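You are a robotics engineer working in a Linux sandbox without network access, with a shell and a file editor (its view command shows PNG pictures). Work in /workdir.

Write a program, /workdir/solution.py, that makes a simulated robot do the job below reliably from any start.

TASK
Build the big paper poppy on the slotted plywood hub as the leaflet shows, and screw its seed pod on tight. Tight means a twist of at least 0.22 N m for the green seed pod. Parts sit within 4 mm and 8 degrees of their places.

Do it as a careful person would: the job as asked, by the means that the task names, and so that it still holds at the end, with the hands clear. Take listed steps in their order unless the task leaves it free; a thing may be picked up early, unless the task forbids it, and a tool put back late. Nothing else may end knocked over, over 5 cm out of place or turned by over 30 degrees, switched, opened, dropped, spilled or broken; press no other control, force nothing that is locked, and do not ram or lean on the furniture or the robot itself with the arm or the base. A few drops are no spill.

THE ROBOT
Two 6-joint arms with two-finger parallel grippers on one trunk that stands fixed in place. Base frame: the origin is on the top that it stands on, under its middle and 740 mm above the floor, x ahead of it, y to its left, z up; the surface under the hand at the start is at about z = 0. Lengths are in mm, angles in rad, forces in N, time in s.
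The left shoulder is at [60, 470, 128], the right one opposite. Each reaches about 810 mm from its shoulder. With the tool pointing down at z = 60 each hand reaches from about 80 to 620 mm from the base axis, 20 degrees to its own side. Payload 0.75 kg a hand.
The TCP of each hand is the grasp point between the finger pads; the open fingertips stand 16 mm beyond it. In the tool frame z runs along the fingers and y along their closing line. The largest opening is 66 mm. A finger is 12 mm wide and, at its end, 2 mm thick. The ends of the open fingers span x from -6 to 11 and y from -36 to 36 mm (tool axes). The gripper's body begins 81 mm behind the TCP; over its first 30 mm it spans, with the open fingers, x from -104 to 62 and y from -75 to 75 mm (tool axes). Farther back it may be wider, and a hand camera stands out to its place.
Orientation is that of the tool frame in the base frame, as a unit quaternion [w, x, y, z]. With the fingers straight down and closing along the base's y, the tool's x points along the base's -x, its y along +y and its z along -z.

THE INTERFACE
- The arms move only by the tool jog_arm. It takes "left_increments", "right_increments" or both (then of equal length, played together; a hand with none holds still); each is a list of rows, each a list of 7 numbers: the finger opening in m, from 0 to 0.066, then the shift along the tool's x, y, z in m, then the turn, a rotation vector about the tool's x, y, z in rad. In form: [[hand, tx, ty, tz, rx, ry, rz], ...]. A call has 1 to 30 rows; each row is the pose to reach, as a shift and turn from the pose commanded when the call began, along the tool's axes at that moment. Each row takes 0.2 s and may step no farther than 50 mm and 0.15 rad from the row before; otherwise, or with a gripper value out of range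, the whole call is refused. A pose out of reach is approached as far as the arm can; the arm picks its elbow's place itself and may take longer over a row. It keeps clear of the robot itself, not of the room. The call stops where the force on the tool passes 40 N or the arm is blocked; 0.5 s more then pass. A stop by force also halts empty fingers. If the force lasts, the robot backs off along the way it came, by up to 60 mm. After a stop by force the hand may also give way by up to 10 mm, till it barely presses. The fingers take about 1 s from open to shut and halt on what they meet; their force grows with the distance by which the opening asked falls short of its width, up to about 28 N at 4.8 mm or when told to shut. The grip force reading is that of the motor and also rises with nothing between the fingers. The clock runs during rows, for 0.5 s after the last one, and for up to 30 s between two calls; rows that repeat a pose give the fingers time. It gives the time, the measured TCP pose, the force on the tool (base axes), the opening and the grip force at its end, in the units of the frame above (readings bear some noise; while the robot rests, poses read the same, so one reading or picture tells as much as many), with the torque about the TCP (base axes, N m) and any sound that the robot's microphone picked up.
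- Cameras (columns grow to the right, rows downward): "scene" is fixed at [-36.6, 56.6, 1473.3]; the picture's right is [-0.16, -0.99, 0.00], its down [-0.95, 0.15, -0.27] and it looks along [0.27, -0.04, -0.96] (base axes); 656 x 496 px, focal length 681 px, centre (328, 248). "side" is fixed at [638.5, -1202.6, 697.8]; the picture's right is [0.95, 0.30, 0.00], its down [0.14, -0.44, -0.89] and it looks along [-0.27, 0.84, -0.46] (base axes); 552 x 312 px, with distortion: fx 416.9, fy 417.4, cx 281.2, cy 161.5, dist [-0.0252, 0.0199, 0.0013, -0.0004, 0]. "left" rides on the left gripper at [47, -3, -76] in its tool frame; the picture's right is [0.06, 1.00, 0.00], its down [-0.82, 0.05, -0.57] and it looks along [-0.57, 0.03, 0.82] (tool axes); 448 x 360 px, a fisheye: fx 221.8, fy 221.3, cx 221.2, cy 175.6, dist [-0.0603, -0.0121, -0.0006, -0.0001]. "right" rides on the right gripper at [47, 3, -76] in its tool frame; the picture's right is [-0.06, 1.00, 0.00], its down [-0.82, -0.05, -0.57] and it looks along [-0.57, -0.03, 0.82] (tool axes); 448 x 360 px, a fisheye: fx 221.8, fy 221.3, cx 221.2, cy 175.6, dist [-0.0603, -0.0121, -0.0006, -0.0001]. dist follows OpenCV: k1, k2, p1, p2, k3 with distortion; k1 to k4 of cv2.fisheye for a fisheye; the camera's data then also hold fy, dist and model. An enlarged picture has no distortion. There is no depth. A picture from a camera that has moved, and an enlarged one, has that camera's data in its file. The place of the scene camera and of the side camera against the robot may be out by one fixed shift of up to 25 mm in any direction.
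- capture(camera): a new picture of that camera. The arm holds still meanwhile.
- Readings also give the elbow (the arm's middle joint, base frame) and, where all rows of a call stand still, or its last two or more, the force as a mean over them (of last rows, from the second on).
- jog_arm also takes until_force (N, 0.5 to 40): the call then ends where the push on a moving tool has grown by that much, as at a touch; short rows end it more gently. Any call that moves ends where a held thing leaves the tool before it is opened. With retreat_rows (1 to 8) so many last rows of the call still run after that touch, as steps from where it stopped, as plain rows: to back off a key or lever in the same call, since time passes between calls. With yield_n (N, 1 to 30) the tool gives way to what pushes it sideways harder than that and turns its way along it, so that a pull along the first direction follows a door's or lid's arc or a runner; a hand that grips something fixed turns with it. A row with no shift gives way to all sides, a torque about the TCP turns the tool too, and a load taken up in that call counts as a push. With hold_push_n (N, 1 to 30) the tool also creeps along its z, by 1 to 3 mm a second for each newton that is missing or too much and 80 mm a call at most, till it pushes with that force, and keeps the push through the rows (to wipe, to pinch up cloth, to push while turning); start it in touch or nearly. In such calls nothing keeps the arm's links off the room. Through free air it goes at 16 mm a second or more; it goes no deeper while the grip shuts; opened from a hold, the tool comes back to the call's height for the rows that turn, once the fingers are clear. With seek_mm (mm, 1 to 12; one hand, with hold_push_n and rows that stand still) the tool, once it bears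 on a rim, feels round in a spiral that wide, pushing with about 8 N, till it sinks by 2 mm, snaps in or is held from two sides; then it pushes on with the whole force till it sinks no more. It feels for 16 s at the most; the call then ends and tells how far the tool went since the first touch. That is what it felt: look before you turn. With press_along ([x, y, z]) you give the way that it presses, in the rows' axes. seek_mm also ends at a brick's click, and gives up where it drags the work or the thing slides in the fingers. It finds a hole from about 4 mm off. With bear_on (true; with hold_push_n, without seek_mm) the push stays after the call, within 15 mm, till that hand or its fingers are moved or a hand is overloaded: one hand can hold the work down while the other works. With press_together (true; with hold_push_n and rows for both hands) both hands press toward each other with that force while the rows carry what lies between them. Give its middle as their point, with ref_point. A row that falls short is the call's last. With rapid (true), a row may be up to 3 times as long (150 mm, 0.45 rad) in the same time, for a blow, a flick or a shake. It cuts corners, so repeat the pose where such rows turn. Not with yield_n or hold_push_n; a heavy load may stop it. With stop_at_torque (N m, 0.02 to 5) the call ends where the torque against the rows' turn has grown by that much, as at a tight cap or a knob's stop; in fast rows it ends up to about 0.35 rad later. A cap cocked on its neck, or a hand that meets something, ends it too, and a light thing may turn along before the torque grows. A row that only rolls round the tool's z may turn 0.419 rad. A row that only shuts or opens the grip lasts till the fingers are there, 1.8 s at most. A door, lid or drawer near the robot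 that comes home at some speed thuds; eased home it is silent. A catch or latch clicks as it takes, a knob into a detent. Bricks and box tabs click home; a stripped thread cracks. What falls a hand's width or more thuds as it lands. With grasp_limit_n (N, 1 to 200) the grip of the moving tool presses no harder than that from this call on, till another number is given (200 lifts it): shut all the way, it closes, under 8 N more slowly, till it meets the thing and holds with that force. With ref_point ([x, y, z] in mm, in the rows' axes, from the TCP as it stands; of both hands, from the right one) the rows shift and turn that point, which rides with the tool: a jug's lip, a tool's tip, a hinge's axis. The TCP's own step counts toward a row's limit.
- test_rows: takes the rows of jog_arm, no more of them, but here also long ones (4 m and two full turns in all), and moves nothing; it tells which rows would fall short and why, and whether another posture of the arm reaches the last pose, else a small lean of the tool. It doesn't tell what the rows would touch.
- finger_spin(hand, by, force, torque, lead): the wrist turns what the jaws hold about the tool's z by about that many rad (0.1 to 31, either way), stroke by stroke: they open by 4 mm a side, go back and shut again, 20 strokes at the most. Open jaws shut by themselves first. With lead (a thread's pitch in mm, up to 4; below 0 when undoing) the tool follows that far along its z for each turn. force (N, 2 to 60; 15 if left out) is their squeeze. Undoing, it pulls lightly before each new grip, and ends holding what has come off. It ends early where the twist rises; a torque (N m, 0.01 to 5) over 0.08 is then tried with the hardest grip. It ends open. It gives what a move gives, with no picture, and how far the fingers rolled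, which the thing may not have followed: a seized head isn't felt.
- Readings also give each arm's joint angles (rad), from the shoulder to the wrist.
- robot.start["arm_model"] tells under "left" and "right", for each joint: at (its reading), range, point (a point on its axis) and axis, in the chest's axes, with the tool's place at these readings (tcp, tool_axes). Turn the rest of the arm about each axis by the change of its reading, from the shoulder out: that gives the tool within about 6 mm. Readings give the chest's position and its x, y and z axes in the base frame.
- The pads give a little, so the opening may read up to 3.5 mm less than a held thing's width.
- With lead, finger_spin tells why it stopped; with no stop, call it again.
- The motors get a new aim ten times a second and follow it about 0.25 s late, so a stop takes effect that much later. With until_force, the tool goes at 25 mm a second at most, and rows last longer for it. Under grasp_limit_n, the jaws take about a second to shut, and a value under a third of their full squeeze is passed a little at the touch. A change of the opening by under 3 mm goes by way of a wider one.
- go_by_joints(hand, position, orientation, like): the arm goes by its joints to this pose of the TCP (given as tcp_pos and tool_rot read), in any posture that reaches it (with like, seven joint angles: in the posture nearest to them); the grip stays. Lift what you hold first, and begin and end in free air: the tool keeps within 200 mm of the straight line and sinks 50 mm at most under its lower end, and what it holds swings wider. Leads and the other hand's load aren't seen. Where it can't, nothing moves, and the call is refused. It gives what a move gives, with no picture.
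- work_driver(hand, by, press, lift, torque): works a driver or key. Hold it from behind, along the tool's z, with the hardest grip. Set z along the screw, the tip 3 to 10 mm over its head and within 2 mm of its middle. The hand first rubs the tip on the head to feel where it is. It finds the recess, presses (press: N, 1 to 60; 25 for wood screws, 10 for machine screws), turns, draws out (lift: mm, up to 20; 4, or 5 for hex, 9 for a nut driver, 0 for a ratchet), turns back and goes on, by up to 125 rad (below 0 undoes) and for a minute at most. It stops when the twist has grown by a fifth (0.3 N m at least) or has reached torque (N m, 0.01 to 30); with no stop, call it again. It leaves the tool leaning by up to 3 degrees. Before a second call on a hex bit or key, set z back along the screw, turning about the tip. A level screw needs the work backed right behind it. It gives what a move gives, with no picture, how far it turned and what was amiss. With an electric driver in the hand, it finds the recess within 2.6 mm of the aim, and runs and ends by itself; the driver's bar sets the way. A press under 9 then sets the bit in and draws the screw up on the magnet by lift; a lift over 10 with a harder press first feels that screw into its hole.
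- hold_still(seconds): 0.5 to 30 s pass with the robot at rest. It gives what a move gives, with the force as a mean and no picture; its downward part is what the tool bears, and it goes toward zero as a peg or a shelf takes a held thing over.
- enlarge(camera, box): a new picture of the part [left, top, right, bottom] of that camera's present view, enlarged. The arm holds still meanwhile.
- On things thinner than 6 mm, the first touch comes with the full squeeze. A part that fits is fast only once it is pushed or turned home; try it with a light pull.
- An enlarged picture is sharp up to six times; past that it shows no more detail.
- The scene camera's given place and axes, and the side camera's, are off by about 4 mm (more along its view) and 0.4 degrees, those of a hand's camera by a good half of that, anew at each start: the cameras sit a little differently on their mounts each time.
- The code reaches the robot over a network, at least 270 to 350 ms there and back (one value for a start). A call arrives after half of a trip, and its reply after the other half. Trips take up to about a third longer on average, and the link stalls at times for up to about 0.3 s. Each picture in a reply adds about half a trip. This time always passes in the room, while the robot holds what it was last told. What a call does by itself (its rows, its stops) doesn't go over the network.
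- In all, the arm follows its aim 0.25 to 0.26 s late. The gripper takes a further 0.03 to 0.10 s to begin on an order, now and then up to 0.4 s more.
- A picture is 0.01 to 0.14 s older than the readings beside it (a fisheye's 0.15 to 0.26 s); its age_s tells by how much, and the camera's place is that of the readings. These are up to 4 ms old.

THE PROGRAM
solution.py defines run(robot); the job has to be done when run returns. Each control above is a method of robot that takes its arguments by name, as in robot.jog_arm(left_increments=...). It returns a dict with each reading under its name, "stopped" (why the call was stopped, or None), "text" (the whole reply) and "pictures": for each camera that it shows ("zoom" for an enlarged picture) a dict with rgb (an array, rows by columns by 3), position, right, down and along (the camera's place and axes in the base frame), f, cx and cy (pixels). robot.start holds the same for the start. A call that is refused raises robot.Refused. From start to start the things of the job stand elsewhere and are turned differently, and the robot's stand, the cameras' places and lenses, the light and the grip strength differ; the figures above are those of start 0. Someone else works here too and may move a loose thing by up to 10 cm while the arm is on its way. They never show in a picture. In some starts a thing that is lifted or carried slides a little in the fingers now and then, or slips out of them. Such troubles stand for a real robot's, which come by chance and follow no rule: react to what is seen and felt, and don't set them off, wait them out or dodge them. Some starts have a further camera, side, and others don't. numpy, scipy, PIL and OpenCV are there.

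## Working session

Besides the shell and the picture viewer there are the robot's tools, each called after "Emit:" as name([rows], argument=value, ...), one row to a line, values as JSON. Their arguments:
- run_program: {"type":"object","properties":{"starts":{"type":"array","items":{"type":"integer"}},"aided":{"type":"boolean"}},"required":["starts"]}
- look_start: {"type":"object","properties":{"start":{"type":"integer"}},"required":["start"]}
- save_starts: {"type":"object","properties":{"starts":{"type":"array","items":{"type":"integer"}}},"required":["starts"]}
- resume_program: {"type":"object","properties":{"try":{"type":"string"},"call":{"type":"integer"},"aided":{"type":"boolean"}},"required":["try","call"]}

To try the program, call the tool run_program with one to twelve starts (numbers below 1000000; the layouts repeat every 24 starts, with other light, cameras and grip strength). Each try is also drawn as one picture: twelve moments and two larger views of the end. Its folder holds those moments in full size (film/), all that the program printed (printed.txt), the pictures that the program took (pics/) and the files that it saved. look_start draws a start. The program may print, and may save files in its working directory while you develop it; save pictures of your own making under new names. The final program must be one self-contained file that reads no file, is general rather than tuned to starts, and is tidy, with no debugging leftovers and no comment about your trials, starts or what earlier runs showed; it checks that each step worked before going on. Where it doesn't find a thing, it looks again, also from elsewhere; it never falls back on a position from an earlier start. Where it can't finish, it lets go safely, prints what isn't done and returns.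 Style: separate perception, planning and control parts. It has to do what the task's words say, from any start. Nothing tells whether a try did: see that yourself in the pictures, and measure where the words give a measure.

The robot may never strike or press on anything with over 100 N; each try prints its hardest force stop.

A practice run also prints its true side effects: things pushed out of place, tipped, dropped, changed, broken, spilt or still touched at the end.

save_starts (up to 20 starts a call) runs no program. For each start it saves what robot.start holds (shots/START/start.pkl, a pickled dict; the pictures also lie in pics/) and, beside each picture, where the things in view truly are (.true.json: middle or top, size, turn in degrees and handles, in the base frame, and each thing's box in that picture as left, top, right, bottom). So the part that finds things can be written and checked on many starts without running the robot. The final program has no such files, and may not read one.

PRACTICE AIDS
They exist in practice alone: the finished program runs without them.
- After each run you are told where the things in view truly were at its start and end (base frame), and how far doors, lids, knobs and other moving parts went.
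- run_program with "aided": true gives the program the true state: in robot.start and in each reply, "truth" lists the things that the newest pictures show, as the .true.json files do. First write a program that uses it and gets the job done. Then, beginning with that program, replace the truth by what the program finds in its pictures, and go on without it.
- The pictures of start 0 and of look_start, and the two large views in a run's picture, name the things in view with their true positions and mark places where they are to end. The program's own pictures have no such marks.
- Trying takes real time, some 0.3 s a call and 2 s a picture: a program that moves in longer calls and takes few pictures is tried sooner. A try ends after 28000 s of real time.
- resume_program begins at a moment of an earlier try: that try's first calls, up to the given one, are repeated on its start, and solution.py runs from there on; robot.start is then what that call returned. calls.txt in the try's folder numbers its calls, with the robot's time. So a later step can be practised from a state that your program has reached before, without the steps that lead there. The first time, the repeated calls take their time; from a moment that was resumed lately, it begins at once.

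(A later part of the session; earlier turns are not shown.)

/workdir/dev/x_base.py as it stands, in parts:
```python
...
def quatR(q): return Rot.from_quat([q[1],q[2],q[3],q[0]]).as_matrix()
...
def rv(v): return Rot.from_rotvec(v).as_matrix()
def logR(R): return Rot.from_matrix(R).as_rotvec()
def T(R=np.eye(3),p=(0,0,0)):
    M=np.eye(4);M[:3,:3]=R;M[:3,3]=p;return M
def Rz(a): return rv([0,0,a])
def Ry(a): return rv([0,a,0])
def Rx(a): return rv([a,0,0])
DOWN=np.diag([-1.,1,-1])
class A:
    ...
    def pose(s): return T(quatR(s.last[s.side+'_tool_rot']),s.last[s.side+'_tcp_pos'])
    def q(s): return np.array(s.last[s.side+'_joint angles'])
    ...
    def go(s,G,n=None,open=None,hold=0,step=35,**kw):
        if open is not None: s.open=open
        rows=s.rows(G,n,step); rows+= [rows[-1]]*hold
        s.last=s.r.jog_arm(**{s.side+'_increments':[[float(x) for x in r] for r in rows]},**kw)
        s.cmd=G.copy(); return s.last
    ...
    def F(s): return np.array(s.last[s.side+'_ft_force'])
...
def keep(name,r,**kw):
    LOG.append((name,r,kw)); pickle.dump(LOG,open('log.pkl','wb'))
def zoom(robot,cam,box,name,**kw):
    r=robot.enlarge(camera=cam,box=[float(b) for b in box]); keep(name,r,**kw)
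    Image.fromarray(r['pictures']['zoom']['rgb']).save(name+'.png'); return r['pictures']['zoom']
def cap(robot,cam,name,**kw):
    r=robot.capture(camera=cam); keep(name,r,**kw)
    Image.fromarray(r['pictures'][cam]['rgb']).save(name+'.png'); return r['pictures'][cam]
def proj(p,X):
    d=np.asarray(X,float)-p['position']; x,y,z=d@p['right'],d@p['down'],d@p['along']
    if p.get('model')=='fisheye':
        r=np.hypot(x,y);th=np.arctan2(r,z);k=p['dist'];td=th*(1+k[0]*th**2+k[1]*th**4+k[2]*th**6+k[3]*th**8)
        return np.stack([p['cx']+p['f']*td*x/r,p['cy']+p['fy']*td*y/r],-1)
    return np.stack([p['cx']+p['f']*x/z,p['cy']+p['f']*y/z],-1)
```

Emit:
run_program(starts=[0], aided=true)

```text
start 0: the program ran to its end; ended at 119 s after 103 calls; force stops 0; side effects: none; picture: runs/004_start0/film.png
truly, at the start (base frame, mm): slotted plywood hub middle [425.0, -102.0, 30.0], turned 90.0 degrees; large red petal middle [220.0, 317.0, 36.0], turned 104.0 degrees; large red petal middle [519.0, 356.0, 8.0], turned 90.0 degrees; large red petal middle [255.0, 175.0, 36.0], turned 104.0 degrees; large red petal middle [439.0, 183.0, 22.0], turned -162.0 degrees; small orange petal middle [271.0, -9.0, 9.0], turned -7.0 degrees; small orange petal middle [478.0, -261.0, 9.0], turned -78.0 degrees; small orange petal middle [50.0, -302.0, 9.0], turned -123.0 degrees; small orange petal middle [515.0, -406.0, 9.0], turned -104.0 degrees; black stamen ring middle [440.0, 27.0, 6.0], turned 145.0 degrees; green seed pod middle [180.0, -105.0, 15.0], turned -108.0 degrees; large petal board middle [334.0, 214.0, 14.0], turned -76.0 degrees; small petal board middle [354.0, -304.0, 14.0], turned -90.0 degrees; leaflet middle [682.0, 4.0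, 133.0], turned -92.0 degrees
truly, at the end (base frame, mm): slotted plywood hub middle [425.0, -102.0, 30.0], turned 90.0 degrees; large red petal middle [220.0, 317.0, 36.0], turned 104.0 degrees; large red petal middle [519.0, 356.0, 8.0], turned 90.0 degrees; large red petal middle [255.0, 175.0, 36.0], turned 104.0 degrees; large red petal middle [439.0, 183.0, 22.0], turned -162.0 degrees; small orange petal middle [271.0, -9.0, 9.0], turned -7.0 degrees; small orange petal middle [478.0, -261.0, 9.0], turned -78.0 degrees; small orange petal middle [50.0, -302.0, 9.0], turned -123.0 degrees; small orange petal middle [515.0, -406.0, 9.0], turned -104.0 degrees; black stamen ring middle [440.0, 27.0, 6.0], turned 145.0 degrees; green seed pod middle [180.0, -105.0, 15.0], turned -108.0 degrees; small petal board middle [354.0, -304.0, 14.0], turned -90.0 degrees; leaflet middle [682.0, 4.0, 133.0], turned -92.0 degrees; large petal board middle [334.0, 214.0, 14.0], turned -76.0 degrees
-154.  100.] [ 399.3 -151.3   94. ] [-0.57  0.57 -0.11] [ 3.9  4.6 -0.5] 89.8
1 [ 400. -153.  100.] [ 399.3 -151.4   94.1] [-0.57  0.57 -0.11] [ 2.4  4.  -1. ] 90.8
1 [ 400. -152.  100.] [ 399.2 -151.6   94.2] [-0.57  0.57 -0.11] [-0.4 -0.8 -0.9] 91.8
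1 [ 400. -151.  100.] [ 399.  -151.8   94.4] [-0.57  0.57 -0.11] [-1.2 -1.4 -2.3] 92.9
1 [ 400. -150.  100.] [ 399.2 -151.7   94.6] [-0.57  0.57 -0.11] [-1.7 -0.3 -0.9] 94.0
2 [ 400. -150.  101.] [ 399.1 -151.8   94.8] [-0.57  0.69 -0.11] [-1.7 -1.1 -1.9] 95.0
2 [ 400. -150.  102.] [ 398.6 -152.2   95.2] [-0.8   0.8  -0.11] [-0.6 -1.5 -1.5] 96.0
2 [ 400. -150.  103.] [ 398.7 -152.1   95.5] [-0.69  0.69 -0.11] [-0.5 -0.5 -1.8] 97.1
2 [ 400. -150.  104.] [ 399.  -151.9   96.2] [-0.69  0.8  -0.11] [-1.9 -1.  -2.3] 98.1
2 [ 400. -150.  105.] [ 399.1 -151.4   97.8] [-0.69  0.69 -0.11] [-0.9 -1.5 -2.4] 99.2
2 [ 400. -150.  106.] [ 398.6 -151.8   98.2] [-0.8   0.92 -0.11] [-0.3 -2.1 -2.2] 100.2
2 [ 400. -150.  107.] [ 398.6 -151.7   98.6] [-0.8   0.8  -0.11] [-1.1 -0.6 -2.1] 101.3
2 [ 400. -150.  108.] [ 398.2 -152.1   98.9] [-0.92  0.92 -0.11] [-0.5 -1.  -2.5] 102.3
2 [ 400. -150.  107.] [ 399.  -151.5  100.5] [-0.8   0.8  -0.11] [-0.6 -1.1 -1.5] 103.4
2 [ 400. -150.  106.] [ 399.3 -151.2  100.7] [-0.69  0.69 -0.11] [ 0.2  0.1 -0.4] 104.4
2 [ 400. -150.  105.] [ 400.  -150.3  100.9] [-0.46  0.46 -0.11] [ 1.6  1.6 -0.3] 105.5
2 [ 400. -150.  104.] [ 400.  -150.3  100.9] [-0.46  0.46 -0.11] [ 2.6  2.1 -0.8] 106.5
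2 [ 400. -150.  103.] [ 400.9 -149.6  101. ] [-0.34  0.34 -0.11] [2.  1.8 0.9] 107.6
2 [ 400. -150.  102.] [ 401.2 -149.3  100.9] [-0.23  0.23 -0.11] [1.6 0.9 1.2] 108.6
2 [ 400. -150.  101.] [ 401.7 -149.   100.7] [-0.11  0.11 -0.11] [2.5 2.3 1.1] 109.7
2 [ 400. -150.  100.] [ 401.5 -148.9   99.7] [ 0.    0.   -0.11] [2.2 3.3 0.7] 110.7
2 [ 400. -150.   99.] [ 401.5 -148.8   99.3] [ 0.    0.   -0.11] [2.9 2.4 1.5] 111.8
2 [ 400. -150.   98.] [ 401.8 -148.6   99.3] [ 0.11 -0.11 -0.11] [1.5 1.3 1.7] 112.8
2 [ 400. -150.   97.] [ 401.9 -148.6   99.2] [ 0.11 -0.11 -0.11] [1.1 1.2 1.7] 113.8
2 [ 400. -150.   96.] [ 401.8 -148.3   98.7] [ 0.23 -0.23 -0.11] [2.  0.4 1.2] 114.9
2 [ 400. -150.   97.] [ 401.7 -148.4   98.5] [ 0.23 -0.23 -0.11] [1.8 1.  1.2] 115.9
2 [ 400. -150.   98.] [ 401.4 -148.8   98.2] [ 0.    0.   -0.11] [0.1 0.1 0.2] 117.0
2 [ 400. -150.   99.] [ 401.  -149.1   98.1] [-0.11  0.11 -0.11] [1.  0.4 0.4] 118.0
2 [ 400. -150.  100.] [ 401.  -149.2   98.1] [-0.11  0.11 -0.11] [-0.7 -0.4 -0.7] 119.1
```

```bash
cd /workdir/runs; ls; cat $(ls -d */ | tail -1)printed.txt | cut -c1-330
```

```text
003_start0
004_start0
clock: 4.1
left_tcp_pos: [248.3, 620.7, 290.4]
left_tool_rot: [-0.001, 0.001, 1.0, -0.016]
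left_ft_force: [-1.1, -2.4, -2.7]
left_moment: [0.03, -0.03, 0.04]
left_opening: 66.0
left_gripper_force: 0.1
left_joint angles: [-0.693, -0.354, 0.0, 1.724, 0.024, 1.794, -0.691]
left_elbow: [22.3, 440.6, 430.2]
right_tcp_pos: [317.2, -155.2, 213.9]
right_tool_rot: [-0.007, -0.003, 1.0, -0.008]
right_ft_force: [-1.0, -0.9, -0.1]
right_moment: [0.05, 0.0, 0.02]
right_opening: 66.0
right_gripper_force: 0.0
right_joint angles: [0.885, 0.175, 0.0, 1.396, 0.002, 1.592, 0.878]
right_elbow: [131.5, -384.0, 412.3]
left joints allow a turn about the tool's z of: [2.269, -3.665]
chest position: [0.1, 0.0, 128.0]
chest axes: [[1.0, 0.0, 0.0], [0.0, 1.0, 0.0], [0.0, 0.0, 1.0]]
['stopped', 'text', 'clock', 'left_tcp_pos', 'left_tool_rot', 'left_ft_force', 'left_moment', 'left_opening', 'left_gripper_force', 'left_joint angles', 'left_elbow', 'right_tcp_pos', 'right_tool_rot', 'right_ft_force', 'right_moment', 'right_opening', 'right_gripper_force', 'right_joint angles', 'right_elbow', "left joints allo
[-1.7   0.7  -9.6  -1.83  0.11 -0.11]
[-3.1   2.4  -7.1   1.38  0.34  0.  ]
taken ['stopped', 'text', 'taken', 'truth', 'pictures'] 1.2787954807281494
[425, -102, 150] 0 [-0.3   0.1  -1.6  -0.23  0.46  0.34] [-5.2 -5.5 -2.4] [0.79 0.61 0.   0.94 0.   1.6  0.78] 21.8
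[425, -102, 100] 0 [ 1.5   1.6   4.1   0.34 -0.11  0.23] [0.8 1.  1.5] [0.79 0.61 0.   1.07 0.   1.45 0.78] 24.7
[400, -150, 100] 0 [ 0.5   4.3  -7.5  -0.57  0.8   0.  ] [4.3 4.  0.4] [0.76 0.45 0.   1.39 0.   1.32 0.76] 27.6
[400, -150, 100] 1.2 [-0.1   1.7  -6.8  -0.55  0.6  -0.1 ] [ 1.1  1.  -1.3] [ 0.76  0.44  0.    1.4   0.    1.31 -0.44] 32.1
[400, -150, 100] -1.2 [-0.5   1.1  -6.4  -0.53  0.64  0.61] [0.9 1.7 0. ] [0.76 0.44 0.   1.41 0.   1.31 1.94] 38.8
0 [ 401. -150.  100.] [ 399.6 -150.    94.6] [-0.57  0.57 -0.34] [ 0.9  1.3 -0.4] 44.4
0 [ 402. -150.  100.] [ 399.5 -150.2   94.8] [-0.69  0.57 -0.34] [-0.5 -1.1 -1.2] 45.5
0 [ 403. -150.  100.] [ 399.6 -149.6   95.1] [-0.57  0.57 -0.34] [-1.8 -1.8 -1.4] 46.5
0 [ 404. -150.  100.] [ 400.8 -149.1   96.7] [-0.34  0.46 -0.23] [-2.8 -2.7 -0.8] 47.5
0 [ 405. -150.  100.] [ 401.4 -148.9   97.5] [-0.34  0.46 -0.11] [-3.8 -3.5 -1.1] 48.6
0 [ 406. -150.  100.] [ 402.4 -149.    98.7] [-0.34  0.34 -0.11] [-3.4 -2.2 -1.2] 49.6
0 [ 407. -150.  100.] [ 403.3 -148.5   99.7] [-0.23  0.23 -0.23] [-3.9 -4.1 -1. ] 50.7
0 [ 408. -150.  100.] [ 404.3 -149.6   99.5] [-0.23  0.23 -0.23] [-4.3 -3.2 -0.5] 51.7
0 [ 407. -150.  100.] [ 404.5 -149.5   99.5] [-0.23  0.23 -0.23] [-3.  -2.9 -0.8] 52.8
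0 [ 406. -150.  100.] [ 404.6 -149.4   99.5] [-0.23  0.11 -0.23] [-1.8 -1.9 -0.2] 53.8
0 [ 405. -150.  100.] [ 404.7 -149.4   99.5] [-0.23  0.11 -0.23] [-0.9  0.1  0.4] 54.9
0 [ 404. -150.  100.] [ 404.7 -149.4   99.5] [-0.23  0.11 -0.23] [-0.9 -0.6  0.3] 55.9
0 [ 403. -150.  100.] [ 405.  -149.    99.6] [-0.11  0.11 -0.23] [2.2 1.4 1. ] 57.0
0 [ 402. -150.  100.] [ 404.5 -149.3   98.6] [-0.23  0.11 -0.23] [2.6 2.1 0.5] 58.0
0 [ 401. -150.  100.] [ 404.1 -149.5   98.2] [-0.23  0.23 -0.23] [4.2 3.4 1.1] 59.1
0 [ 400. -150.  100.] [ 402.4 -150.2   95.7] [-0.34  0.34 -0.11] [4.9 2.9 0.9] 60.1
0 [ 399. -150.  100.] [ 401.1 -150.    95.2] [-0.46  0.46 -0.11] [5.1 3.  0.3] 61.2
0 [ 398. -150.  100.] [ 400.9 -149.9   94.6] [-0.57  0.46 -0.11] [3.9 3.3 0. ] 62.2
0 [ 397. -150.  100.] [ 399.3 -150.    94.2] [-0.57  0.57 -0.11] [ 4.2  2.9 -0.1] 63.3
0 [ 396. -150.  100.] [ 398.7 -150.5   94.2] [-0.57  0.46 -0.11] [ 4.4  4.7 -0.3] 64.3
0 [ 397. -150.  100.] [ 398.5 -150.4   94.3] [-0.57  0.46 -0.11] [2.5 3.2 0.1] 65.4
0 [ 398. -150.  100.] [ 398.4 -150.4   94.4] [-0.57  0.46 -0.11] [ 2.2  1.8 -0.6] 66.4
0 [ 399. -150.  100.] [ 398.4 -150.4   94.5] [-0.57  0.46 -0.11] [ 0.6  0.6 -0.4] 67.5
0 [ 400. -150.  100.] [ 397.9 -150.6   95.2] [-0.69  0.57 -0.11] [-1.9 -1.5 -1.8] 68.5
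1 [ 400. -149.  100.] [ 398.2 -150.3   95.5] [-0.57  0.57 -0.11] [-0.9 -1.1 -1.5] 69.5
1 [ 400. -148.  100.] [ 399.1 -149.6   96.8] [-0.46  0.34 -0.11] [-2.2 -3.  -1.1] 70.6
1 [ 400. -147.  100.] [ 399.2 -149.3   97. ] [-0.34  0.46 -0.11] [-1.8 -1.7 -0.6] 71.7
1 [ 400. -146.  100.] [ 399.5 -149.    98.1] [-0.46  0.34 -0.11] [-2.4 -3.4 -1.5] 72.8
1 [ 400. -145.  100.] [ 399.7 -147.9   99.3] [-0.34  0.23  0.  ] [-2.9 -2.8 -1.2] 73.9
1 [ 400. -144.  100.] [ 399.9 -146.8  100.3] [-0.23  0.11  0.  ] [-2.9 -5.1 -1.2] 74.9
1 [ 400. -143.  100.] [ 400.  -146.6  100.4] [-0.23  0.11  0.  ] [-3.6 -3.8 -1.1] 76.0
1 [ 400. -142.  100.] [ 400.  -145.5   99.7] [-0.23  0.23  0.  ] [-3.9 -3.9 -1. ] 77.0
1 [ 400. -143.  100.] [ 400.  -145.3   99.8] [-0.23  0.23  0.  ] [-3.2 -4.7 -1. ] 78.1
1 [ 400. -144.  100.] [ 400.1 -145.2   99.9] [-0.23  0.11  0.  ] [-1.8 -1.9  1.1] 79.1
1 [ 400. -145.  100.] [ 400.2 -145.    99.8] [-0.23  0.11  0.  ] [1.4 0.2 1.2] 80.2
1 [ 400. -146.  100.] [ 400.2 -145.    99.8] [-0.23  0.11  0.  ] [ 0.5 -0.1  1.4] 81.2
1 [ 400. -147.  100.] [ 400.  -144.8   99. ] [-0.11  0.11  0.  ] [2.2 2.3 0.3] 82.2
1 [ 400. -148.  100.] [ 399.7 -145.1   98.6] [-0.23  0.11  0.  ] [2.6 3.4 1.1] 83.3
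1 [ 400. -149.  100.] [ 399.9 -146.6   97.4] [-0.34  0.23 -0.11] [3.  3.8 0.6] 84.3
1 [ 400. -150.  100.] [ 400.  -148.2   96.6] [-0.34  0.46 -0.11] [4.2 4.1 0. ] 85.4
1 [ 400. -151.  100.] [ 400.1 -148.6   96.5] [-0.34  0.46 -0.11] [3.6 4.  0.1] 86.4
1 [ 400. -152.  100.] [ 399.9 -149.3   95.3] [-0.46  0.46 -0.11] [ 3.3  4.1 -0.2] 87.7
1 [ 400. -153.  100.] [ 400.2 -149.9   95.3] [-0.46  0.46 -0.11] [ 4.4  4.2 -0.7] 88.7
1 [ 400. -154.  100.] [ 399.3 -151.3   94. ] [-0.57  0.57 -0.11] [ 3.9  4.6 -0.5] 89.8
1 [ 400. -153.  100.] [ 399.3 -151.4   94.1] [-0.57  0.57 -0.11] [ 2.4  4.  -1. ] 90.8
1 [ 400. -152.  100.] [ 399.2 -151.6   94.2] [-0.57  0.57 -0.11] [-0.4 -0.8 -0.9] 91.8
1 [ 400. -151.  100.] [ 399.  -151.8   94.4] [-0.57  0.57 -0.11] [-1.2 -1.4 -2.3] 92.9
1 [ 400. -150.  100.] [ 399.2 -151.7   94.6] [-0.57  0.57 -0.11] [-1.7 -0.3 -0.9] 94.0
2 [ 400. -150.  101.] [ 399.1 -151.8   94.8] [-0.57  0.69 -0.11] [-1.7 -1.1 -1.9] 95.0
2 [ 400. -150.  102.] [ 398.6 -152.2   95.2] [-0.8   0.8  -0.11] [-0.6 -1.5 -1.5] 96.0
2 [ 400. -150.  103.] [ 398.7 -152.1   95.5] [-0.69  0.69 -0.11] [-0.5 -0.5 -1.8] 97.1
2 [ 400. -150.  104.] [ 399.  -151.9   96.2] [-0.69  0.8  -0.11] [-1.9 -1.  -2.3] 98.1
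2 [ 400. -150.  105.] [ 399.1 -151.4   97.8] [-0.69  0.69 -0.11] [-0.9 -1.5 -2.4] 99.2
2 [ 400. -150.  106.] [ 398.6 -151.8   98.2] [-0.8   0.92 -0.11] [-0.3 -2.1 -2.2] 100.2
2 [ 400. -150.  107.] [ 398.6 -151.7   98.6] [-0.8   0.8  -0.11] [-1.1 -0.6 -2.1] 101.3
2 [ 400. -150.  108.] [ 398.2 -152.1   98.9] [-0.92  0.92 -0.11] [-0.5 -1.  -2.5] 102.3
2 [ 400. -150.  107.] [ 399.  -151.5  100.5] [-0.8   0.8  -0.11] [-0.6 -1.1 -1.5] 103.4
2 [ 400. -150.  106.] [ 399.3 -151.2  100.7] [-0.69  0.69 -0.11] [ 0.2  0.1 -0.4] 104.4
2 [ 400. -150.  105.] [ 400.  -150.3  100.9] [-0.46  0.46 -0.11] [ 1.6  1.6 -0.3] 105.5
2 [ 400. -150.  104.] [ 400.  -150.3  100.9] [-0.46  0.46 -0.11] [ 2.6  2.1 -0.8] 106.5
2 [ 400. -150.  103.] [ 400.9 -149.6  101. ] [-0.34  0.34 -0.11] [2.  1.8 0.9] 107.6
2 [ 400. -150.  102.] [ 401.2 -149.3  100.9] [-0.23  0.23 -0.11] [1.6 0.9 1.2] 108.6
2 [ 400. -150.  101.] [ 401.7 -149.   100.7] [-0.11  0.11 -0.11] [2.5 2.3 1.1] 109.7
2 [ 400. -150.  100.] [ 401.5 -148.9   99.7] [ 0.    0.   -0.11] [2.2 3.3 0.7] 110.7
2 [ 400. -150.   99.] [ 401.5 -148.8   99.3] [ 0.    0.   -0.11] [2.9 2.4 1.5] 111.8
2 [ 400. -150.   98.] [ 401.8 -148.6   99.3] [ 0.11 -0.11 -0.11] [1.5 1.3 1.7] 112.8
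2 [ 400. -150.   97.] [ 401.9 -148.6   99.2] [ 0.11 -0.11 -0.11] [1.1 1.2 1.7] 113.8
2 [ 400. -150.   96.] [ 401.8 -148.3   98.7] [ 0.23 -0.23 -0.11] [2.  0.4 1.2] 114.9
2 [ 400. -150.   97.] [ 401.7 -148.4   98.5] [ 0.23 -0.23 -0.11] [1.8 1.  1.2] 115.9
2 [ 400. -150.   98.] [ 401.4 -148.8   98.2] [ 0.    0.   -0.11] [0.1 0.1 0.2] 117.0
2 [ 400. -150.   99.] [ 401.  -149.1   98.1] [-0.11  0.11 -0.11] [1.  0.4 0.4] 118.0
2 [ 400. -150.  100.] [ 401.  -149.2   98.1] [-0.11  0.11 -0.11] [-0.7 -0.4 -0.7] 119.1
```

```bash
cd /workdir && cat > dev/m.py <<'EOF'
#!/usr/bin/env python3
"""montage: m.py out cols scale files..."""
import sys
from PIL import Image, ImageDraw
out,cols,sc=sys.argv[1],int(sys.argv[2]),float(sys.argv[3])
ims=[Image.open(n).convert('RGB') for n in sys.argv[4:]]
ims=[i.resize((int(i.size[0]*sc),int(i.size[1]*sc)),Image.LANCZOS) for i in ims]
w=max(i.size[0] for i in ims);h=max(i.size[1] for i in ims)
W=Image.new('RGB',(w*cols,h*((len(ims)+cols-1)//cols)))
for j,i in enumerate(ims):
    ImageDraw.Draw(i).text((3,3),sys.argv[4+j].split('/')[-1][:-4],fill=(255,255,0))
    W.paste(i,((j%cols)*w,(j//cols)*h))
W.save('/workdir/v/'+out+'.png')
EOF
chmod +x dev/m.py; cd runs/004_start0; ../../dev/m.py a 3 0.8 sc.png s0.png s2.png s4.png s5.png s6.png s3.png s9.png s10.png; ../../dev/m.py b 4 1 h1.png hz0.png hz1.png hz2.png h3.png hz3.png hz4.png
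```

```text
(no output)
```

View /workdir/v/a.png

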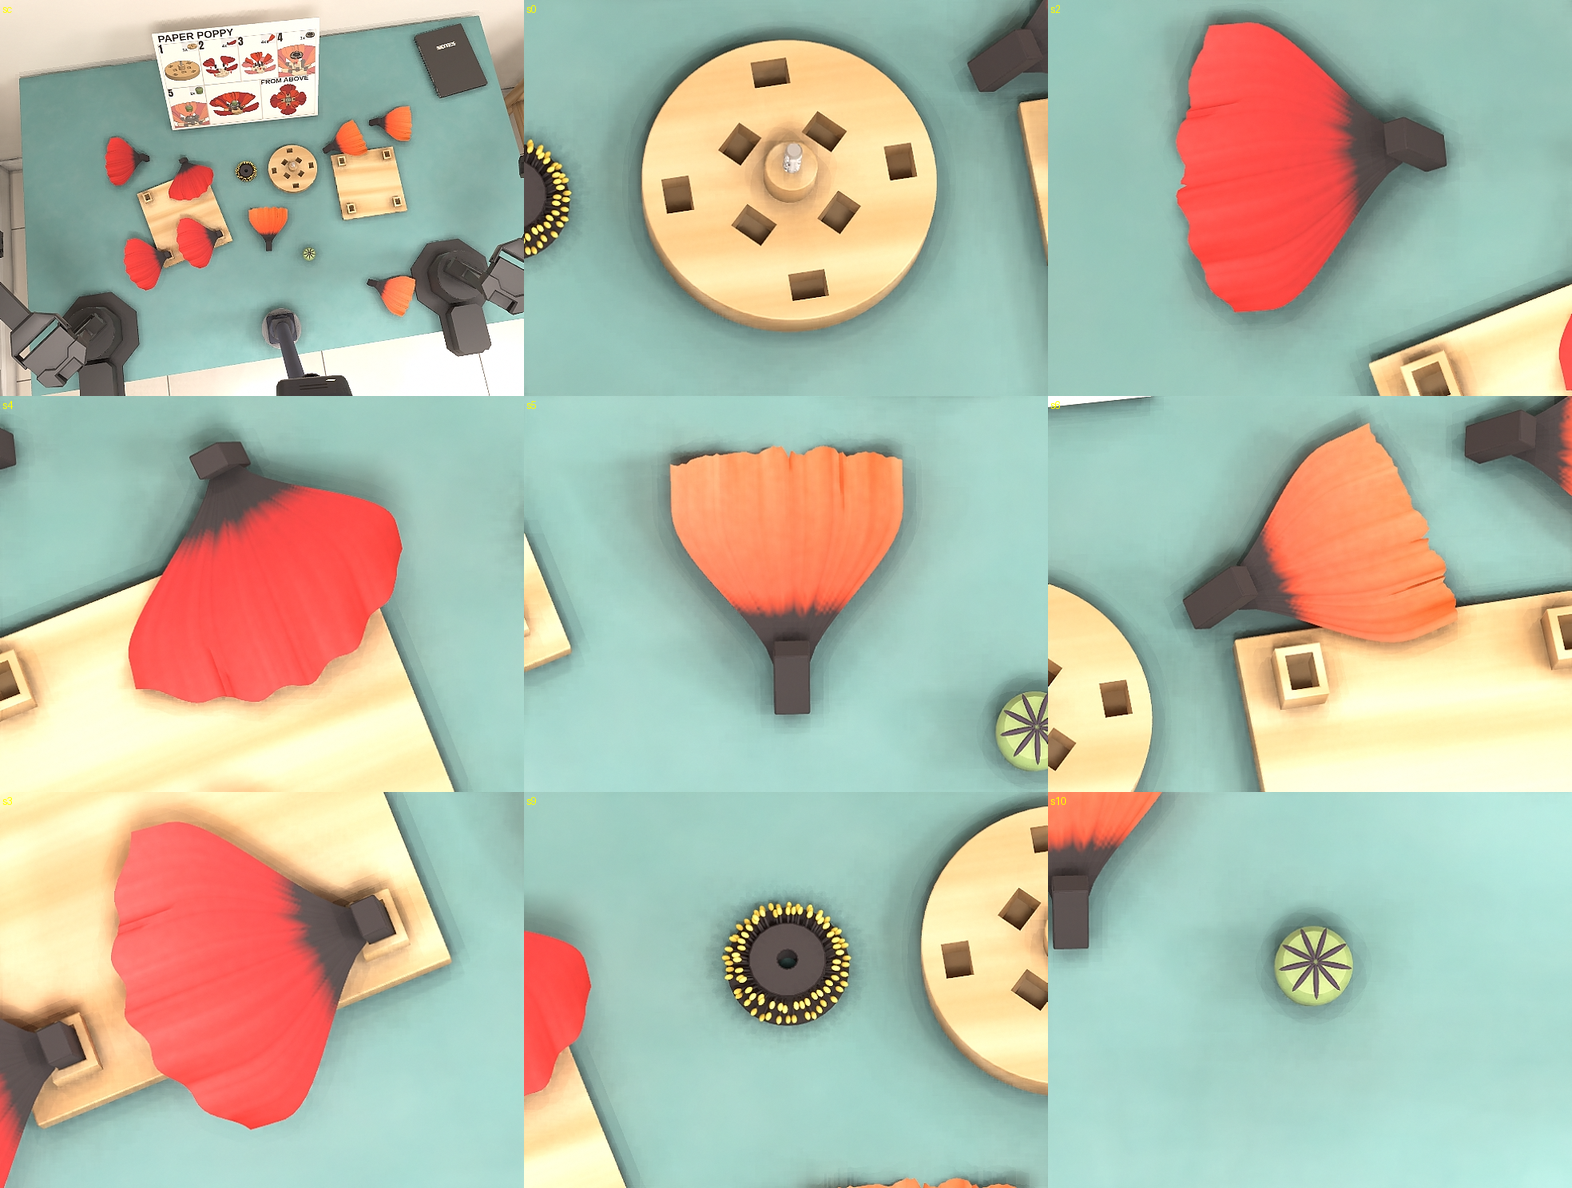

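View /workdir/v/b.png

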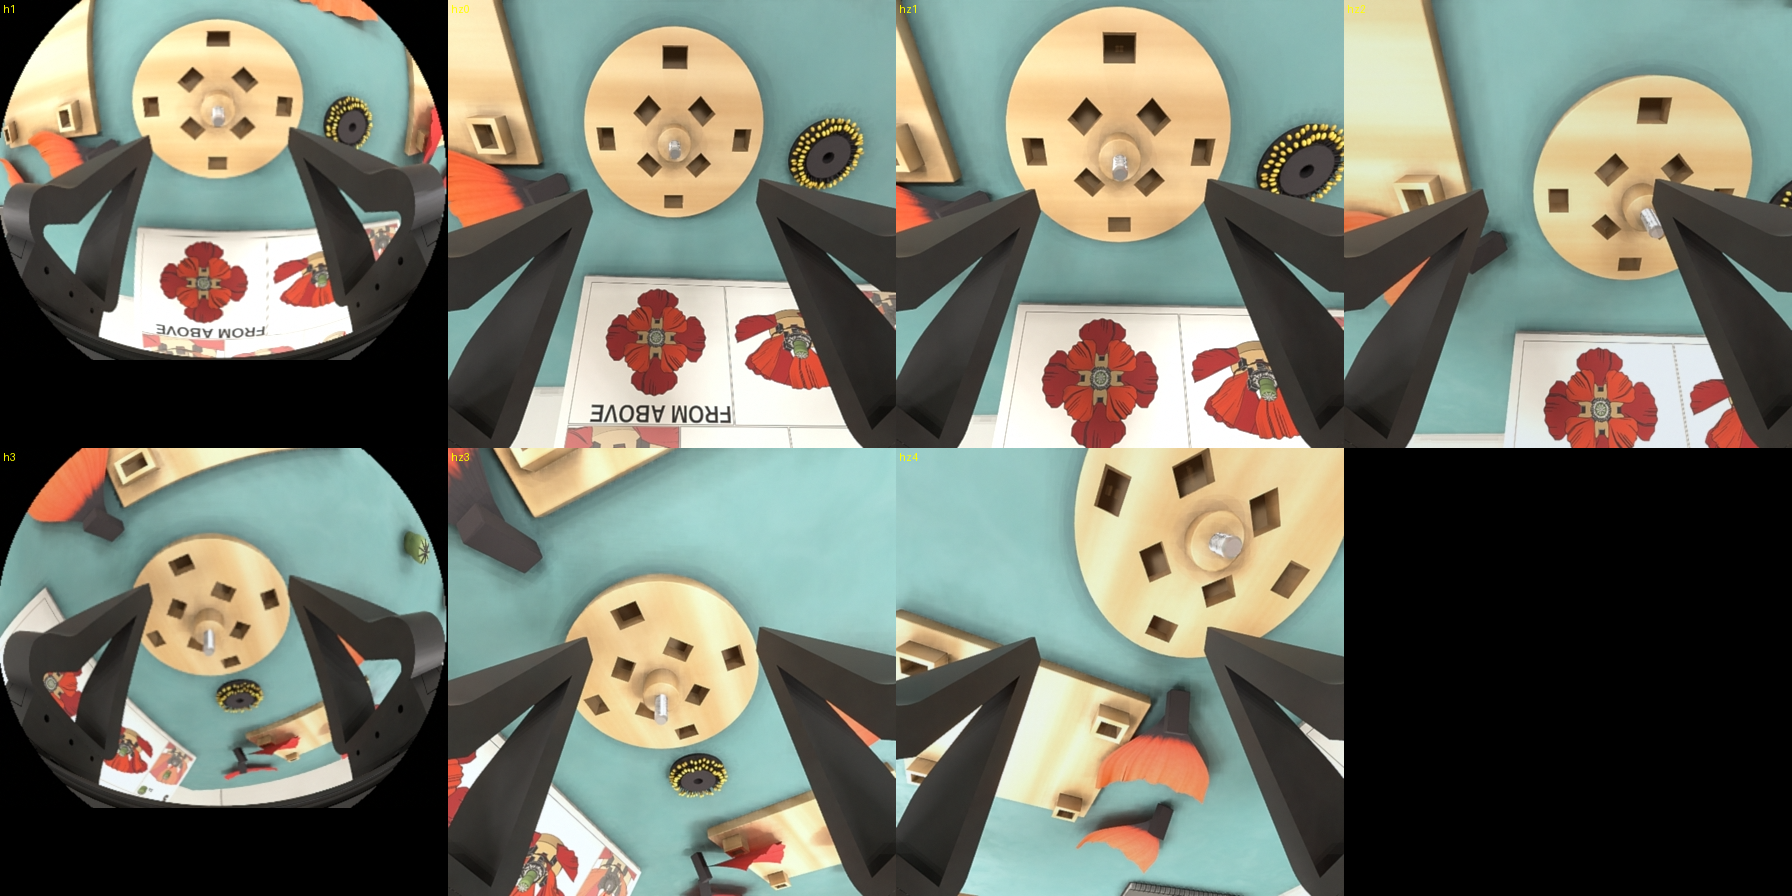

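```bash
cd /workdir
cd dev && cat > fit0.py <<'EOF'
exec(open('/workdir/dev/x_base.py').read())
from scipy.optimize import least_squares
def camT(p):
    R=np.c_[p['right'],p['down'],p['along']]; U,_,Vt=np.linalg.svd(R); return T(U@Vt,p['position'])
def pin(p,Xc): return np.stack([p['cx']+p['f']*Xc[:,0]/Xc[:,2],p['cy']+p['f']*Xc[:,1]/Xc[:,2]],-1)
def ap(M,X): return X@M[:3,:3].T+M[:3,3]
def samp(img,uv):
    return cv2.remap(img,uv[...,0].astype('f4')-0.5,uv[...,1].astype('f4')-0.5,cv2.INTER_LINEAR,borderMode=cv2.BORDER_REPLICATE)
def hubpts(g):
    ro,ri,a,b,ai,bi=g; P=[];N=[];K=[]
    for k in range(8):
        ang=k*np.pi/4; r,w,h=(ro,a,b) if k%2==0 else (ri,ai,bi); R=Rz(ang)
        for s in np.linspace(-.8,.8,7):
            for sg in (1,-1):
                P.append(R@[r+sg*h/2,s*w/2,0]);N.append(R@[sg,0,0]);K.append(0)
                P.append(R@[r+s*h/2,sg*w/2,0]);N.append(R@[0,sg,0]);K.append(0)
    for t in np.linspace(0,2*np.pi,90,endpoint=False):
        n=np.array([np.cos(t),np.sin(t),0]);P.append(68*n);N.append(-n);K.append(1)
    return np.array(P),np.array(N),np.array(K)
def search(p,img,M,P,N,rng):
    u=pin(p,ap(M,P)); t=pin(p,ap(M,P+0.1*np.cross([0,0,1],N)))-u; n=np.c_[t[:,1],-t[:,0]]; n/=np.linalg.norm(n,axis=1)[:,None]
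    n*=np.sign(((pin(p,ap(M,P+0.1*N))-u)*n).sum(1))[:,None]
    s=np.arange(-rng,rng+.01,.5); pr=samp(img,u[:,None]+n[:,None]*s[None,:,None]); d=pr[:,2:]-pr[:,:-2]; s=s[1:-1]
    i=d[:,1:-1].argmax(1)+1; k=np.arange(len(u)); a,b,c=d[k,i-1],d[k,i],d[k,i+1]
    off=s[i]+.5*np.clip(.5*(a-c)/(a-2*b+c-1e-6),-1,1)
    return u+n*off[:,None],n,b
if __name__=='__main__':
  L={n:(r,k) for n,r,k in pickle.load(open('/workdir/runs/004_start0/log.pkl','rb'))}
  g=np.array([52,27,17,13,17,13.]); views=[]
  for n in ['s0','hz0','hz1','hz2','hz3','hz4']:
    p=L[n][0]['pictures']['zoom']; img=cv2.GaussianBlur(p['rgb'][...,0].astype('f4'),(0,0),.7)
    M0=np.linalg.inv(camT(p))@T(Rz(0),[425,-102,22]); P,N,K=hubpts(g)
    # coarse search
    best=(-1e9,); 
    for yaw in np.radians(np.arange(-8,9,2)):
      for dx in range(-24,25,2):
        for dy in range(-24,25,2):
          M=M0@T(Rz(yaw),[dx,dy,0]); sc=np.clip(samp(img,pin(p,ap(M,P+2.5*N))[None])-samp(img,pin(p,ap(M,P-2.5*N))[None]),-60,60).sum()
          if sc>best[0]: best=(sc,M)
    views.append([n,p,img,best[1]])
  for rng in (10,6,4,3,2,2):
    obs=[search(p,img,M,*hubpts(g)[:2],rng) for n,p,img,M in views]
    def res(x):
        P,N,K=hubpts(x[:6]); out=[]
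        for j,((n,p,img,M),(u,nn,b)) in enumerate(zip(views,obs)):
            d=x[6+6*j:12+6*j]; out.append(((pin(p,ap(M@T(rv(d[:3]/100),d[3:]),P))-u)*nn).sum(1)*(b>8))
            out.append(d[[0,1,5]]*(5 if j==0 else 0))
        return np.concatenate(out)
    s=least_squares(res,np.r_[g,np.zeros(6*len(views))],loss='cauchy',f_scale=max(rng/6,.3)); g=s.x[:6]
    for j,v in enumerate(views): d=s.x[6+6*j:12+6*j]; v[3]=v[3]@T(rv(d[:3]/100),d[3:])
    print(g,np.median(abs(s.fun)))
  for n,p,img,M in views:
    W=camT(p)@M; print(n,W[:3,3],np.degrees(logR(W[:3,:3])),p['f'])
    if n[0]=='h':
        Ct=T(np.eye(3),[425,-102,22])@np.linalg.inv(M); C=camT(p); print('   cam err',Ct[:3,3]-C[:3,3],np.degrees(logR(Ct[:3,:3]@C[:3,:3].T)),'tool',np.degrees(logR(quatR(L[n][1]['rd']['right_tool_rot']).T@Ct[:3,:3]@C[:3,:3].T@quatR(L[n][1]['rd']['right_tool_rot']))))
EOF
python3 fit0.py
```

```text
[52.14 28.09 16.65 12.67 16.68 12.61] 0.12491467193788137
[52.16 28.09 16.65 12.65 16.67 12.61] 0.10396571063423486
[52.16 28.09 16.65 12.65 16.67 12.62] 0.09995813695199235
[52.17 28.09 16.65 12.66 16.66 12.62] 0.10166801194595895
[52.17 28.09 16.65 12.64 16.66 12.61] 0.09683862168684777
[52.18 28.09 16.65 12.66 16.66 12.61] 0.09360558793787792
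s0 [ 432.73 -104.75   34.26] [ 0.06 -0.11 -0.19] 4121.5
hz0 [ 428.36 -104.18   17.52] [-1.   -1.03 -3.98] 257.5
   cam err [ 0.28 -4.84  5.37] [1.   1.03 3.98] tool [-0.98  1.   -4.  ]
hz1 [ 427.11 -103.4    17.91] [-0.96 -1.03 -3.83] 257.5
   cam err [ 0.72 -4.44  4.96] [0.96 1.03 3.83] tool [-0.97  1.05 -3.82]
hz2 [ 430.19 -105.18   18.32] [-1.19 -1.21 -3.58] 257.5
   cam err [ 0.62 -4.54  4.37] [1.19 1.21 3.58] tool [-1.14  1.18 -3.61]
hz3 [ 430.42 -103.52   18.37] [-1.02 -1.22 -3.61] 257.5
   cam err [ 3.51 -4.05  2.98] [1.02 1.22 3.61] tool [-1.47 -0.49 -3.63]
hz4 [ 428.87 -105.62   17.72] [-1.1  -0.89 -3.58] 257.5
   cam err [-1.4  -1.96  4.91] [1.1  0.89 3.58] tool [ 0.4  1.3 -3.6]
```

```bash
cd /workdir/dev && cat > x_kin.py <<'EOF'
LO=np.array([-3.054,-1.815,0.035,-3.054,-1.833,-3.054]);HI=np.array([3.054,1.222,3.107,3.054,2.199,3.054])
SG={'left':np.array([-1,1,1,-1,1,-1.]),'right':np.ones(6)}
SH={'left':np.array([60,470,128.]),'right':np.array([60,-470,128.])}
def fk(side,a):
    R=Rz(a[0])@Ry(a[1]); p=SH[side]+R@[60,0,300]; R=R@Ry(a[2]); p=p+R@[0,0,300]
    R=R@Rz(a[3])@Ry(a[4])@Rz(a[5]); return T(R,p+R@[0,0,200])
def ik(side,G,margin=0.03):
    W=G[:3,3]-200*G[:3,2]-SH[side]; psi=np.arctan2(W[1],W[0]); r=np.hypot(*W[:2]); d=np.hypot(r,W[2]); L1=np.hypot(60,300); o=np.arctan2(60,300)
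    c=(d*d-L1*L1-300**2)/(2*L1*300)
    if c>0.995: return None
    e=np.arccos(c); a1=np.arctan2(r,W[2])-np.arctan2(300*np.sin(e),L1+300*np.cos(e))-o; a2=e+o
    M=(Rz(psi)@Ry(a1+a2)).T@G[:3,:3]
    a=np.array([psi,a1,a2,np.arctan2(M[1,2],M[0,2]),np.arccos(np.clip(M[2,2],-1,1)),np.arctan2(M[2,1],-M[2,0])])
    return a if (a>LO+margin).all() and (a<HI-margin).all() else None
def ang(arm): return np.delete(arm.q(),2)*SG[arm.side]
def path(arm,Gs,hold=0,**kw):
    for k in range(0,len(Gs),12):
        part=Gs[k:k+12]; inv=np.linalg.inv(arm.cmd)
        rows=[[arm.open,*((inv@G)[:3,3]/1000),*logR((inv@G)[:3,:3])] for G in part]
        if k+12>=len(Gs): rows+=[rows[-1]]*hold
        arm.last=arm.r.jog_arm(**{arm.side+'_increments':[[float(x) for x in r] for r in rows]},**kw); arm.cmd=part[-1].copy()
        if arm.last['stopped']: print('STOP',arm.last['stopped'])
    return arm.last
def goj(arm,G,hold=1):
    a0=ik(arm.side,arm.cmd,-1);a1=ik(arm.side,G)
    if a1 is None: return None
    n=2
    while True:
        Gs=[fk(arm.side,a0+(a1-a0)*k/n) for k in range(n+1)]
        if all(np.linalg.norm(A_[:3,3]-B_[:3,3])<42 and np.linalg.norm(logR(A_[:3,:3].T@B_[:3,:3]))<0.135 for A_,B_ in zip(Gs,Gs[1:])): break
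        n+=1
    return path(arm,Gs[1:],hold)
def look(target,yaw,tilt,dist,roll=0):
    R=Rz(np.radians(yaw))@Ry(np.radians(tilt))@Rx(np.radians(roll))@DOWN
    return T(R,np.array(target)-R@[0,0,dist])
def zoom_at(robot,arm,X,rad,name,**kw):
    p=dict(robot.start['pictures'][arm.side]); P0=T(quatR(robot.start[arm.side+'_tool_rot']),robot.start[arm.side+'_tcp_pos'])
    D=arm.pose()@np.linalg.inv(P0)
    for k in ('right','down','along'): p[k]=D[:3,:3]@p[k]
    p['position']=D[:3,:3]@p['position']+D[:3,3]
    u=proj(p,X); h=222*rad/np.linalg.norm(np.array(X)-p['position'])
    return zoom(robot,arm.side,[max(0,u[0]-h),max(0,u[1]-h),min(448,u[0]+h),min(360,u[1]+h)],name,rd=arm.last,**kw)
EOF
cat > e2.py <<'EOF'
def run(robot):
    keep('start',robot.start)
    L=A(robot,'left');R=A(robot,'right')
    for a in (L,R): print(fk(a.side,ang(a))[:3,3]-a.pose()[:3,3], ik(a.side,a.pose())-ang(a))
    def views(arm,X,rad,name,lst):
        for k,v in enumerate(lst):
            G=look(X,*v)
            if ik(arm.side,G) is None: print(name,k,'unreach');continue
            goj(arm,G,2); zoom_at(robot,arm,X,rad,f'{name}{k}',X=X)
    goj(L,T(DOWN,[300,400,220]))
    views(R,[260,-9,15],80,'sp',[(-7,0,110),(-7,-20,110),(40,-10,110),(83,-15,110),(130,-10,110),(173,0,110),(-50,-10,110),(-97,-15,110),(-7,20,110)])
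    views(R,[218,-3,18],32,'spp',[(-7,0,70),(40,-10,70),(-60,-10,70)])
    views(R,[180,-105,15],30,'pod',[(0,0,75),(45,-35,75)])
    views(R,[425,-102,25],85,'hub',[(45,-35,110),(100,-30,110)])
    goj(R,look([440,27,6],50,-30,150))
    views(R,[440,27,6],45,'ring',[(50,-30,70),(50,-45,70)])
    goj(R,T(DOWN,[300,-250,220]))
    views(L,[519,345,20],95,'lp',[(90,0,125),(90,-20,125),(45,-15,125),(0,-20,125),(-45,-10,125),(-90,-10,125),(-140,-10,125),(140,0,125)])
    views(L,[519,296,18],32,'lpp',[(90,0,75),(40,-10,75),(0,-15,75)])
    views(L,[439,183,30],95,'lq',[(-162,0,135),(-110,-10,135),(-40,-10,135),(20,-10,135)])
    views(L,[255,175,36],95,'lr',[(104,0,135),(50,-15,135),(-10,-10,135)])
    # look at the other gripper
    goj(R,T(DOWN,[300,-130,130]))
    for k,yaw in enumerate((0,90,180)):
        goj(R,T(Rz(np.radians(yaw))@DOWN,[300,-130,130]))
        if k==0: goj(L,T(Rz(-np.pi/2)@Ry(-0.9)@DOWN,[300,130,230]))
        zoom_at(robot,L,[300,-130,200],170,f'g{k}',other=R.last)
        sd=robot.start['pictures']['side'];u=proj(sd,[300,-130,210]);zoom(robot,'side',[u[0]-90,u[1]-51,u[0]+90,u[1]+51],f'gs{k}',other=R.last)
    goj(L,T(DOWN,[300,400,220]))
    # hub test
    R.open=0.05
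    goj(R,T(DOWN,[422,-100,120]));R.go(T(DOWN,[422,-100,44]),hold=2,step=15);print(R.pose()[:3,3],R.F())
    zoom_at(robot,R,[425,-102,30],60,'hg0')
    R.go(R.cmd,open=0.0,hold=6);print(R.last['right_opening'],R.last['right_gripper_force'],R.pose()[:3,3],R.F())
    zoom_at(robot,R,[425,-102,30],60,'hg1')
    R.go(T(DOWN,[422,-100,75]),hold=3,step=8);print(R.last['stopped'],R.last['right_opening'],R.pose()[:3,3],R.F())
    zoom_at(robot,R,[425,-102,50],60,'hg2')
    if R.last['stopped'] is None and R.pose()[2,3]>55:
        R.go(T(Rz(1.0)@DOWN,[340,-120,75]),hold=2,step=15);print(R.last['stopped'],R.pose()[:3,3],R.F())
        R.go(T(Rz(1.0)@DOWN,[340,-120,42]),hold=2,step=5);print(R.last['stopped'],R.pose()[:3,3],R.F())
    R.go(R.cmd,open=0.05,hold=4); G=R.cmd.copy();G[2,3]+=120;R.go(G)
    cap(robot,'scene','end')
EOF
cat x_base.py x_kin.py e2.py > ../solution.py
```

```text
(no output)
```

Emit:
run_program(starts=[0], aided=true)

```text
start 0: the program crashed; ended at 5 s after 2 calls; force stops 0; side effects: none; picture: runs/005_start0/film.png
truly, at the start (base frame, mm): slotted plywood hub middle [425.0, -102.0, 30.0], turned 90.0 degrees; large red petal middle [220.0, 317.0, 36.0], turned 104.0 degrees; large red petal middle [519.0, 356.0, 8.0], turned 90.0 degrees; large red petal middle [255.0, 175.0, 36.0], turned 104.0 degrees; large red petal middle [439.0, 183.0, 22.0], turned -162.0 degrees; small orange petal middle [271.0, -9.0, 9.0], turned -7.0 degrees; small orange petal middle [478.0, -261.0, 9.0], turned -78.0 degrees; small orange petal middle [50.0, -302.0, 9.0], turned -123.0 degrees; small orange petal middle [515.0, -406.0, 9.0], turned -104.0 degrees; black stamen ring middle [440.0, 27.0, 6.0], turned 145.0 degrees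; green seed pod middle [180.0, -105.0, 15.0], turned -108.0 degrees; large petal board middle [334.0, 214.0, 14.0], turned -76.0 degrees; small petal board middle [354.0, -304.0, 14.0], turned -90.0 degrees; leaflet middle [682.0, 4.0, 133.0], turned -92.0 degrees
truly, at the end (base frame, mm): slotted plywood hub middle [425.0, -102.0, 30.0], turned 90.0 degrees; large red petal middle [220.0, 317.0, 36.0], turned 104.0 degrees; large red petal middle [519.0, 356.0, 8.0], turned 90.0 degrees; large red petal middle [255.0, 175.0, 36.0], turned 104.0 degrees; large red petal middle [439.0, 183.0, 22.0], turned -162.0 degrees; small orange petal middle [271.0, -9.0, 9.0], turned -7.0 degrees; small orange petal middle [478.0, -261.0, 9.0], turned -78.0 degrees; small orange petal middle [50.0, -302.0, 9.0], turned -123.0 degrees; small orange petal middle [515.0, -406.0, 9.0], turned -104.0 degrees; black stamen ring middle [440.0, 27.0, 6.0], turned 145.0 degrees; green seed pod middle [180.0, -105.0, 15.0], turned -108.0 degrees; large petal board middle [334.0, 214.0, 14.0], turned -76.0 degrees; small petal board middle [354.0, -304.0, 14.0], turned -90.0 degrees; leaflet middle [682.0, 4.0, 133.0], turned -92.0 degrees
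[ 0.12 -0.47 -0.64] [-0. -0.  0.  0.  0. -0.]
[ 0.16  0.46 -0.84] [ 0. -0.  0. -0. -0.  0.]
Traceback (most recent call last):
  File "solution.py", line 100, in run
    views(R,[260,-9,15],80,'sp',[(-7,0,110),(-7,-20,110),(40,-10,110),(83,-15,110),(130,-10,110),(173,0,110),(-50,-10,110),(-97,-15,110),(-7,20,110)])
    ~~~~~^^^^^^^^^^^^^^^^^^^^^^^^^^^^^^^^^^^^^^^^^^^^^^^^^^^^^^^^^^^^^^^^^^^^^^^^^^^^^^^^^^^^^^^^^^^^^^^^^^^^^^^^^^^^^^^^^^^^^^^^^^^^^^^^^^^^^^^^^^^^^
  File "solution.py", line 98, in views
    goj(arm,G,2); zoom_at(robot,arm,X,rad,f'{name}{k}',X=X)
                  ~~~~~~~^^^^^^^^^^^^^^^^^^^^^^^^^^^^^^^^^^
TypeError: zoom_at() got multiple values for argument 'X'
```

```bash
cd /workdir/runs; d=$(ls -d */ | tail -1); echo $d; cat ${d}printed.txt | cut -c1-200; cd $d; ../../dev/m.py a 5 0.8 sp?.png spp?.png pod?.png hub?.png ring?.png; ../../dev/m.py b 5 0.8 l[pqr]?.png lpp?.png;  ../../dev/m.py c 3 1 g?.png gs?.png hg?.png
```

```text
005_start0/
[ 0.12 -0.47 -0.64] [-0. -0.  0.  0.  0. -0.]
[ 0.16  0.46 -0.84] [ 0. -0.  0. -0. -0.  0.]
Traceback (most recent call last):
  File "solution.py", line 100, in run
    views(R,[260,-9,15],80,'sp',[(-7,0,110),(-7,-20,110),(40,-10,110),(83,-15,110),(130,-10,110),(173,0,110),(-50,-10,110),(-97,-15,110),(-7,20,110)])
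    ~~~~~^^^^^^^^^^^^^^^^^^^^^^^^^^^^^^^^^^^^^^^^^^^^^^^^^^^^^^^^^^^^^^^^^^^^^^^^^^^^^^^^^^^^^^^^^^^^^^^^^^^^^^^^^^^^^^^^^^^^^^^^^^^^^^^^^^^^^^^^^^^^^
  File "solution.py", line 98, in views
    goj(arm,G,2); zoom_at(robot,arm,X,rad,f'{name}{k}',X=X)
                  ~~~~~~~^^^^^^^^^^^^^^^^^^^^^^^^^^^^^^^^^^
TypeError: zoom_at() got multiple values for argument 'X'Traceback (most recent call last):
  File "/workdir/runs/005_start0/../../dev/m.py", line 6, in <module>
    ims=[Image.open(n).convert('RGB') for n in sys.argv[4:]]
         ~~~~~~~~~~^^^
    fp = builtins.open(filename, "rb")
FileNotFoundError: [Errno 2] No such file or directory: 'sp?.png'
Traceback (most recent call last):
  File "/workdir/runs/005_start0/../../dev/m.py", line 6, in <module>
    ims=[Image.open(n).convert('RGB') for n in sys.argv[4:]]
         ~~~~~~~~~~^^^
FileNotFoundError: [Errno 2] No such file or directory: 'l[pqr]?.png'
Traceback (most recent call last):
  File "/workdir/runs/005_start0/../../dev/m.py", line 6, in <module>
    ims=[Image.open(n).convert('RGB') for n in sys.argv[4:]]
         ~~~~~~~~~~^^^
FileNotFoundError: [Errno 2] No such file or directory: 'g?.png'
```

```bash
cd /workdir/dev && sed -i "s/f'{name}{k}',X=X)/f'{name}{k}',at=X)/" e2.py && cat x_base.py x_kin.py e2.py > ../solution.py
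```

```text
(no output)
```

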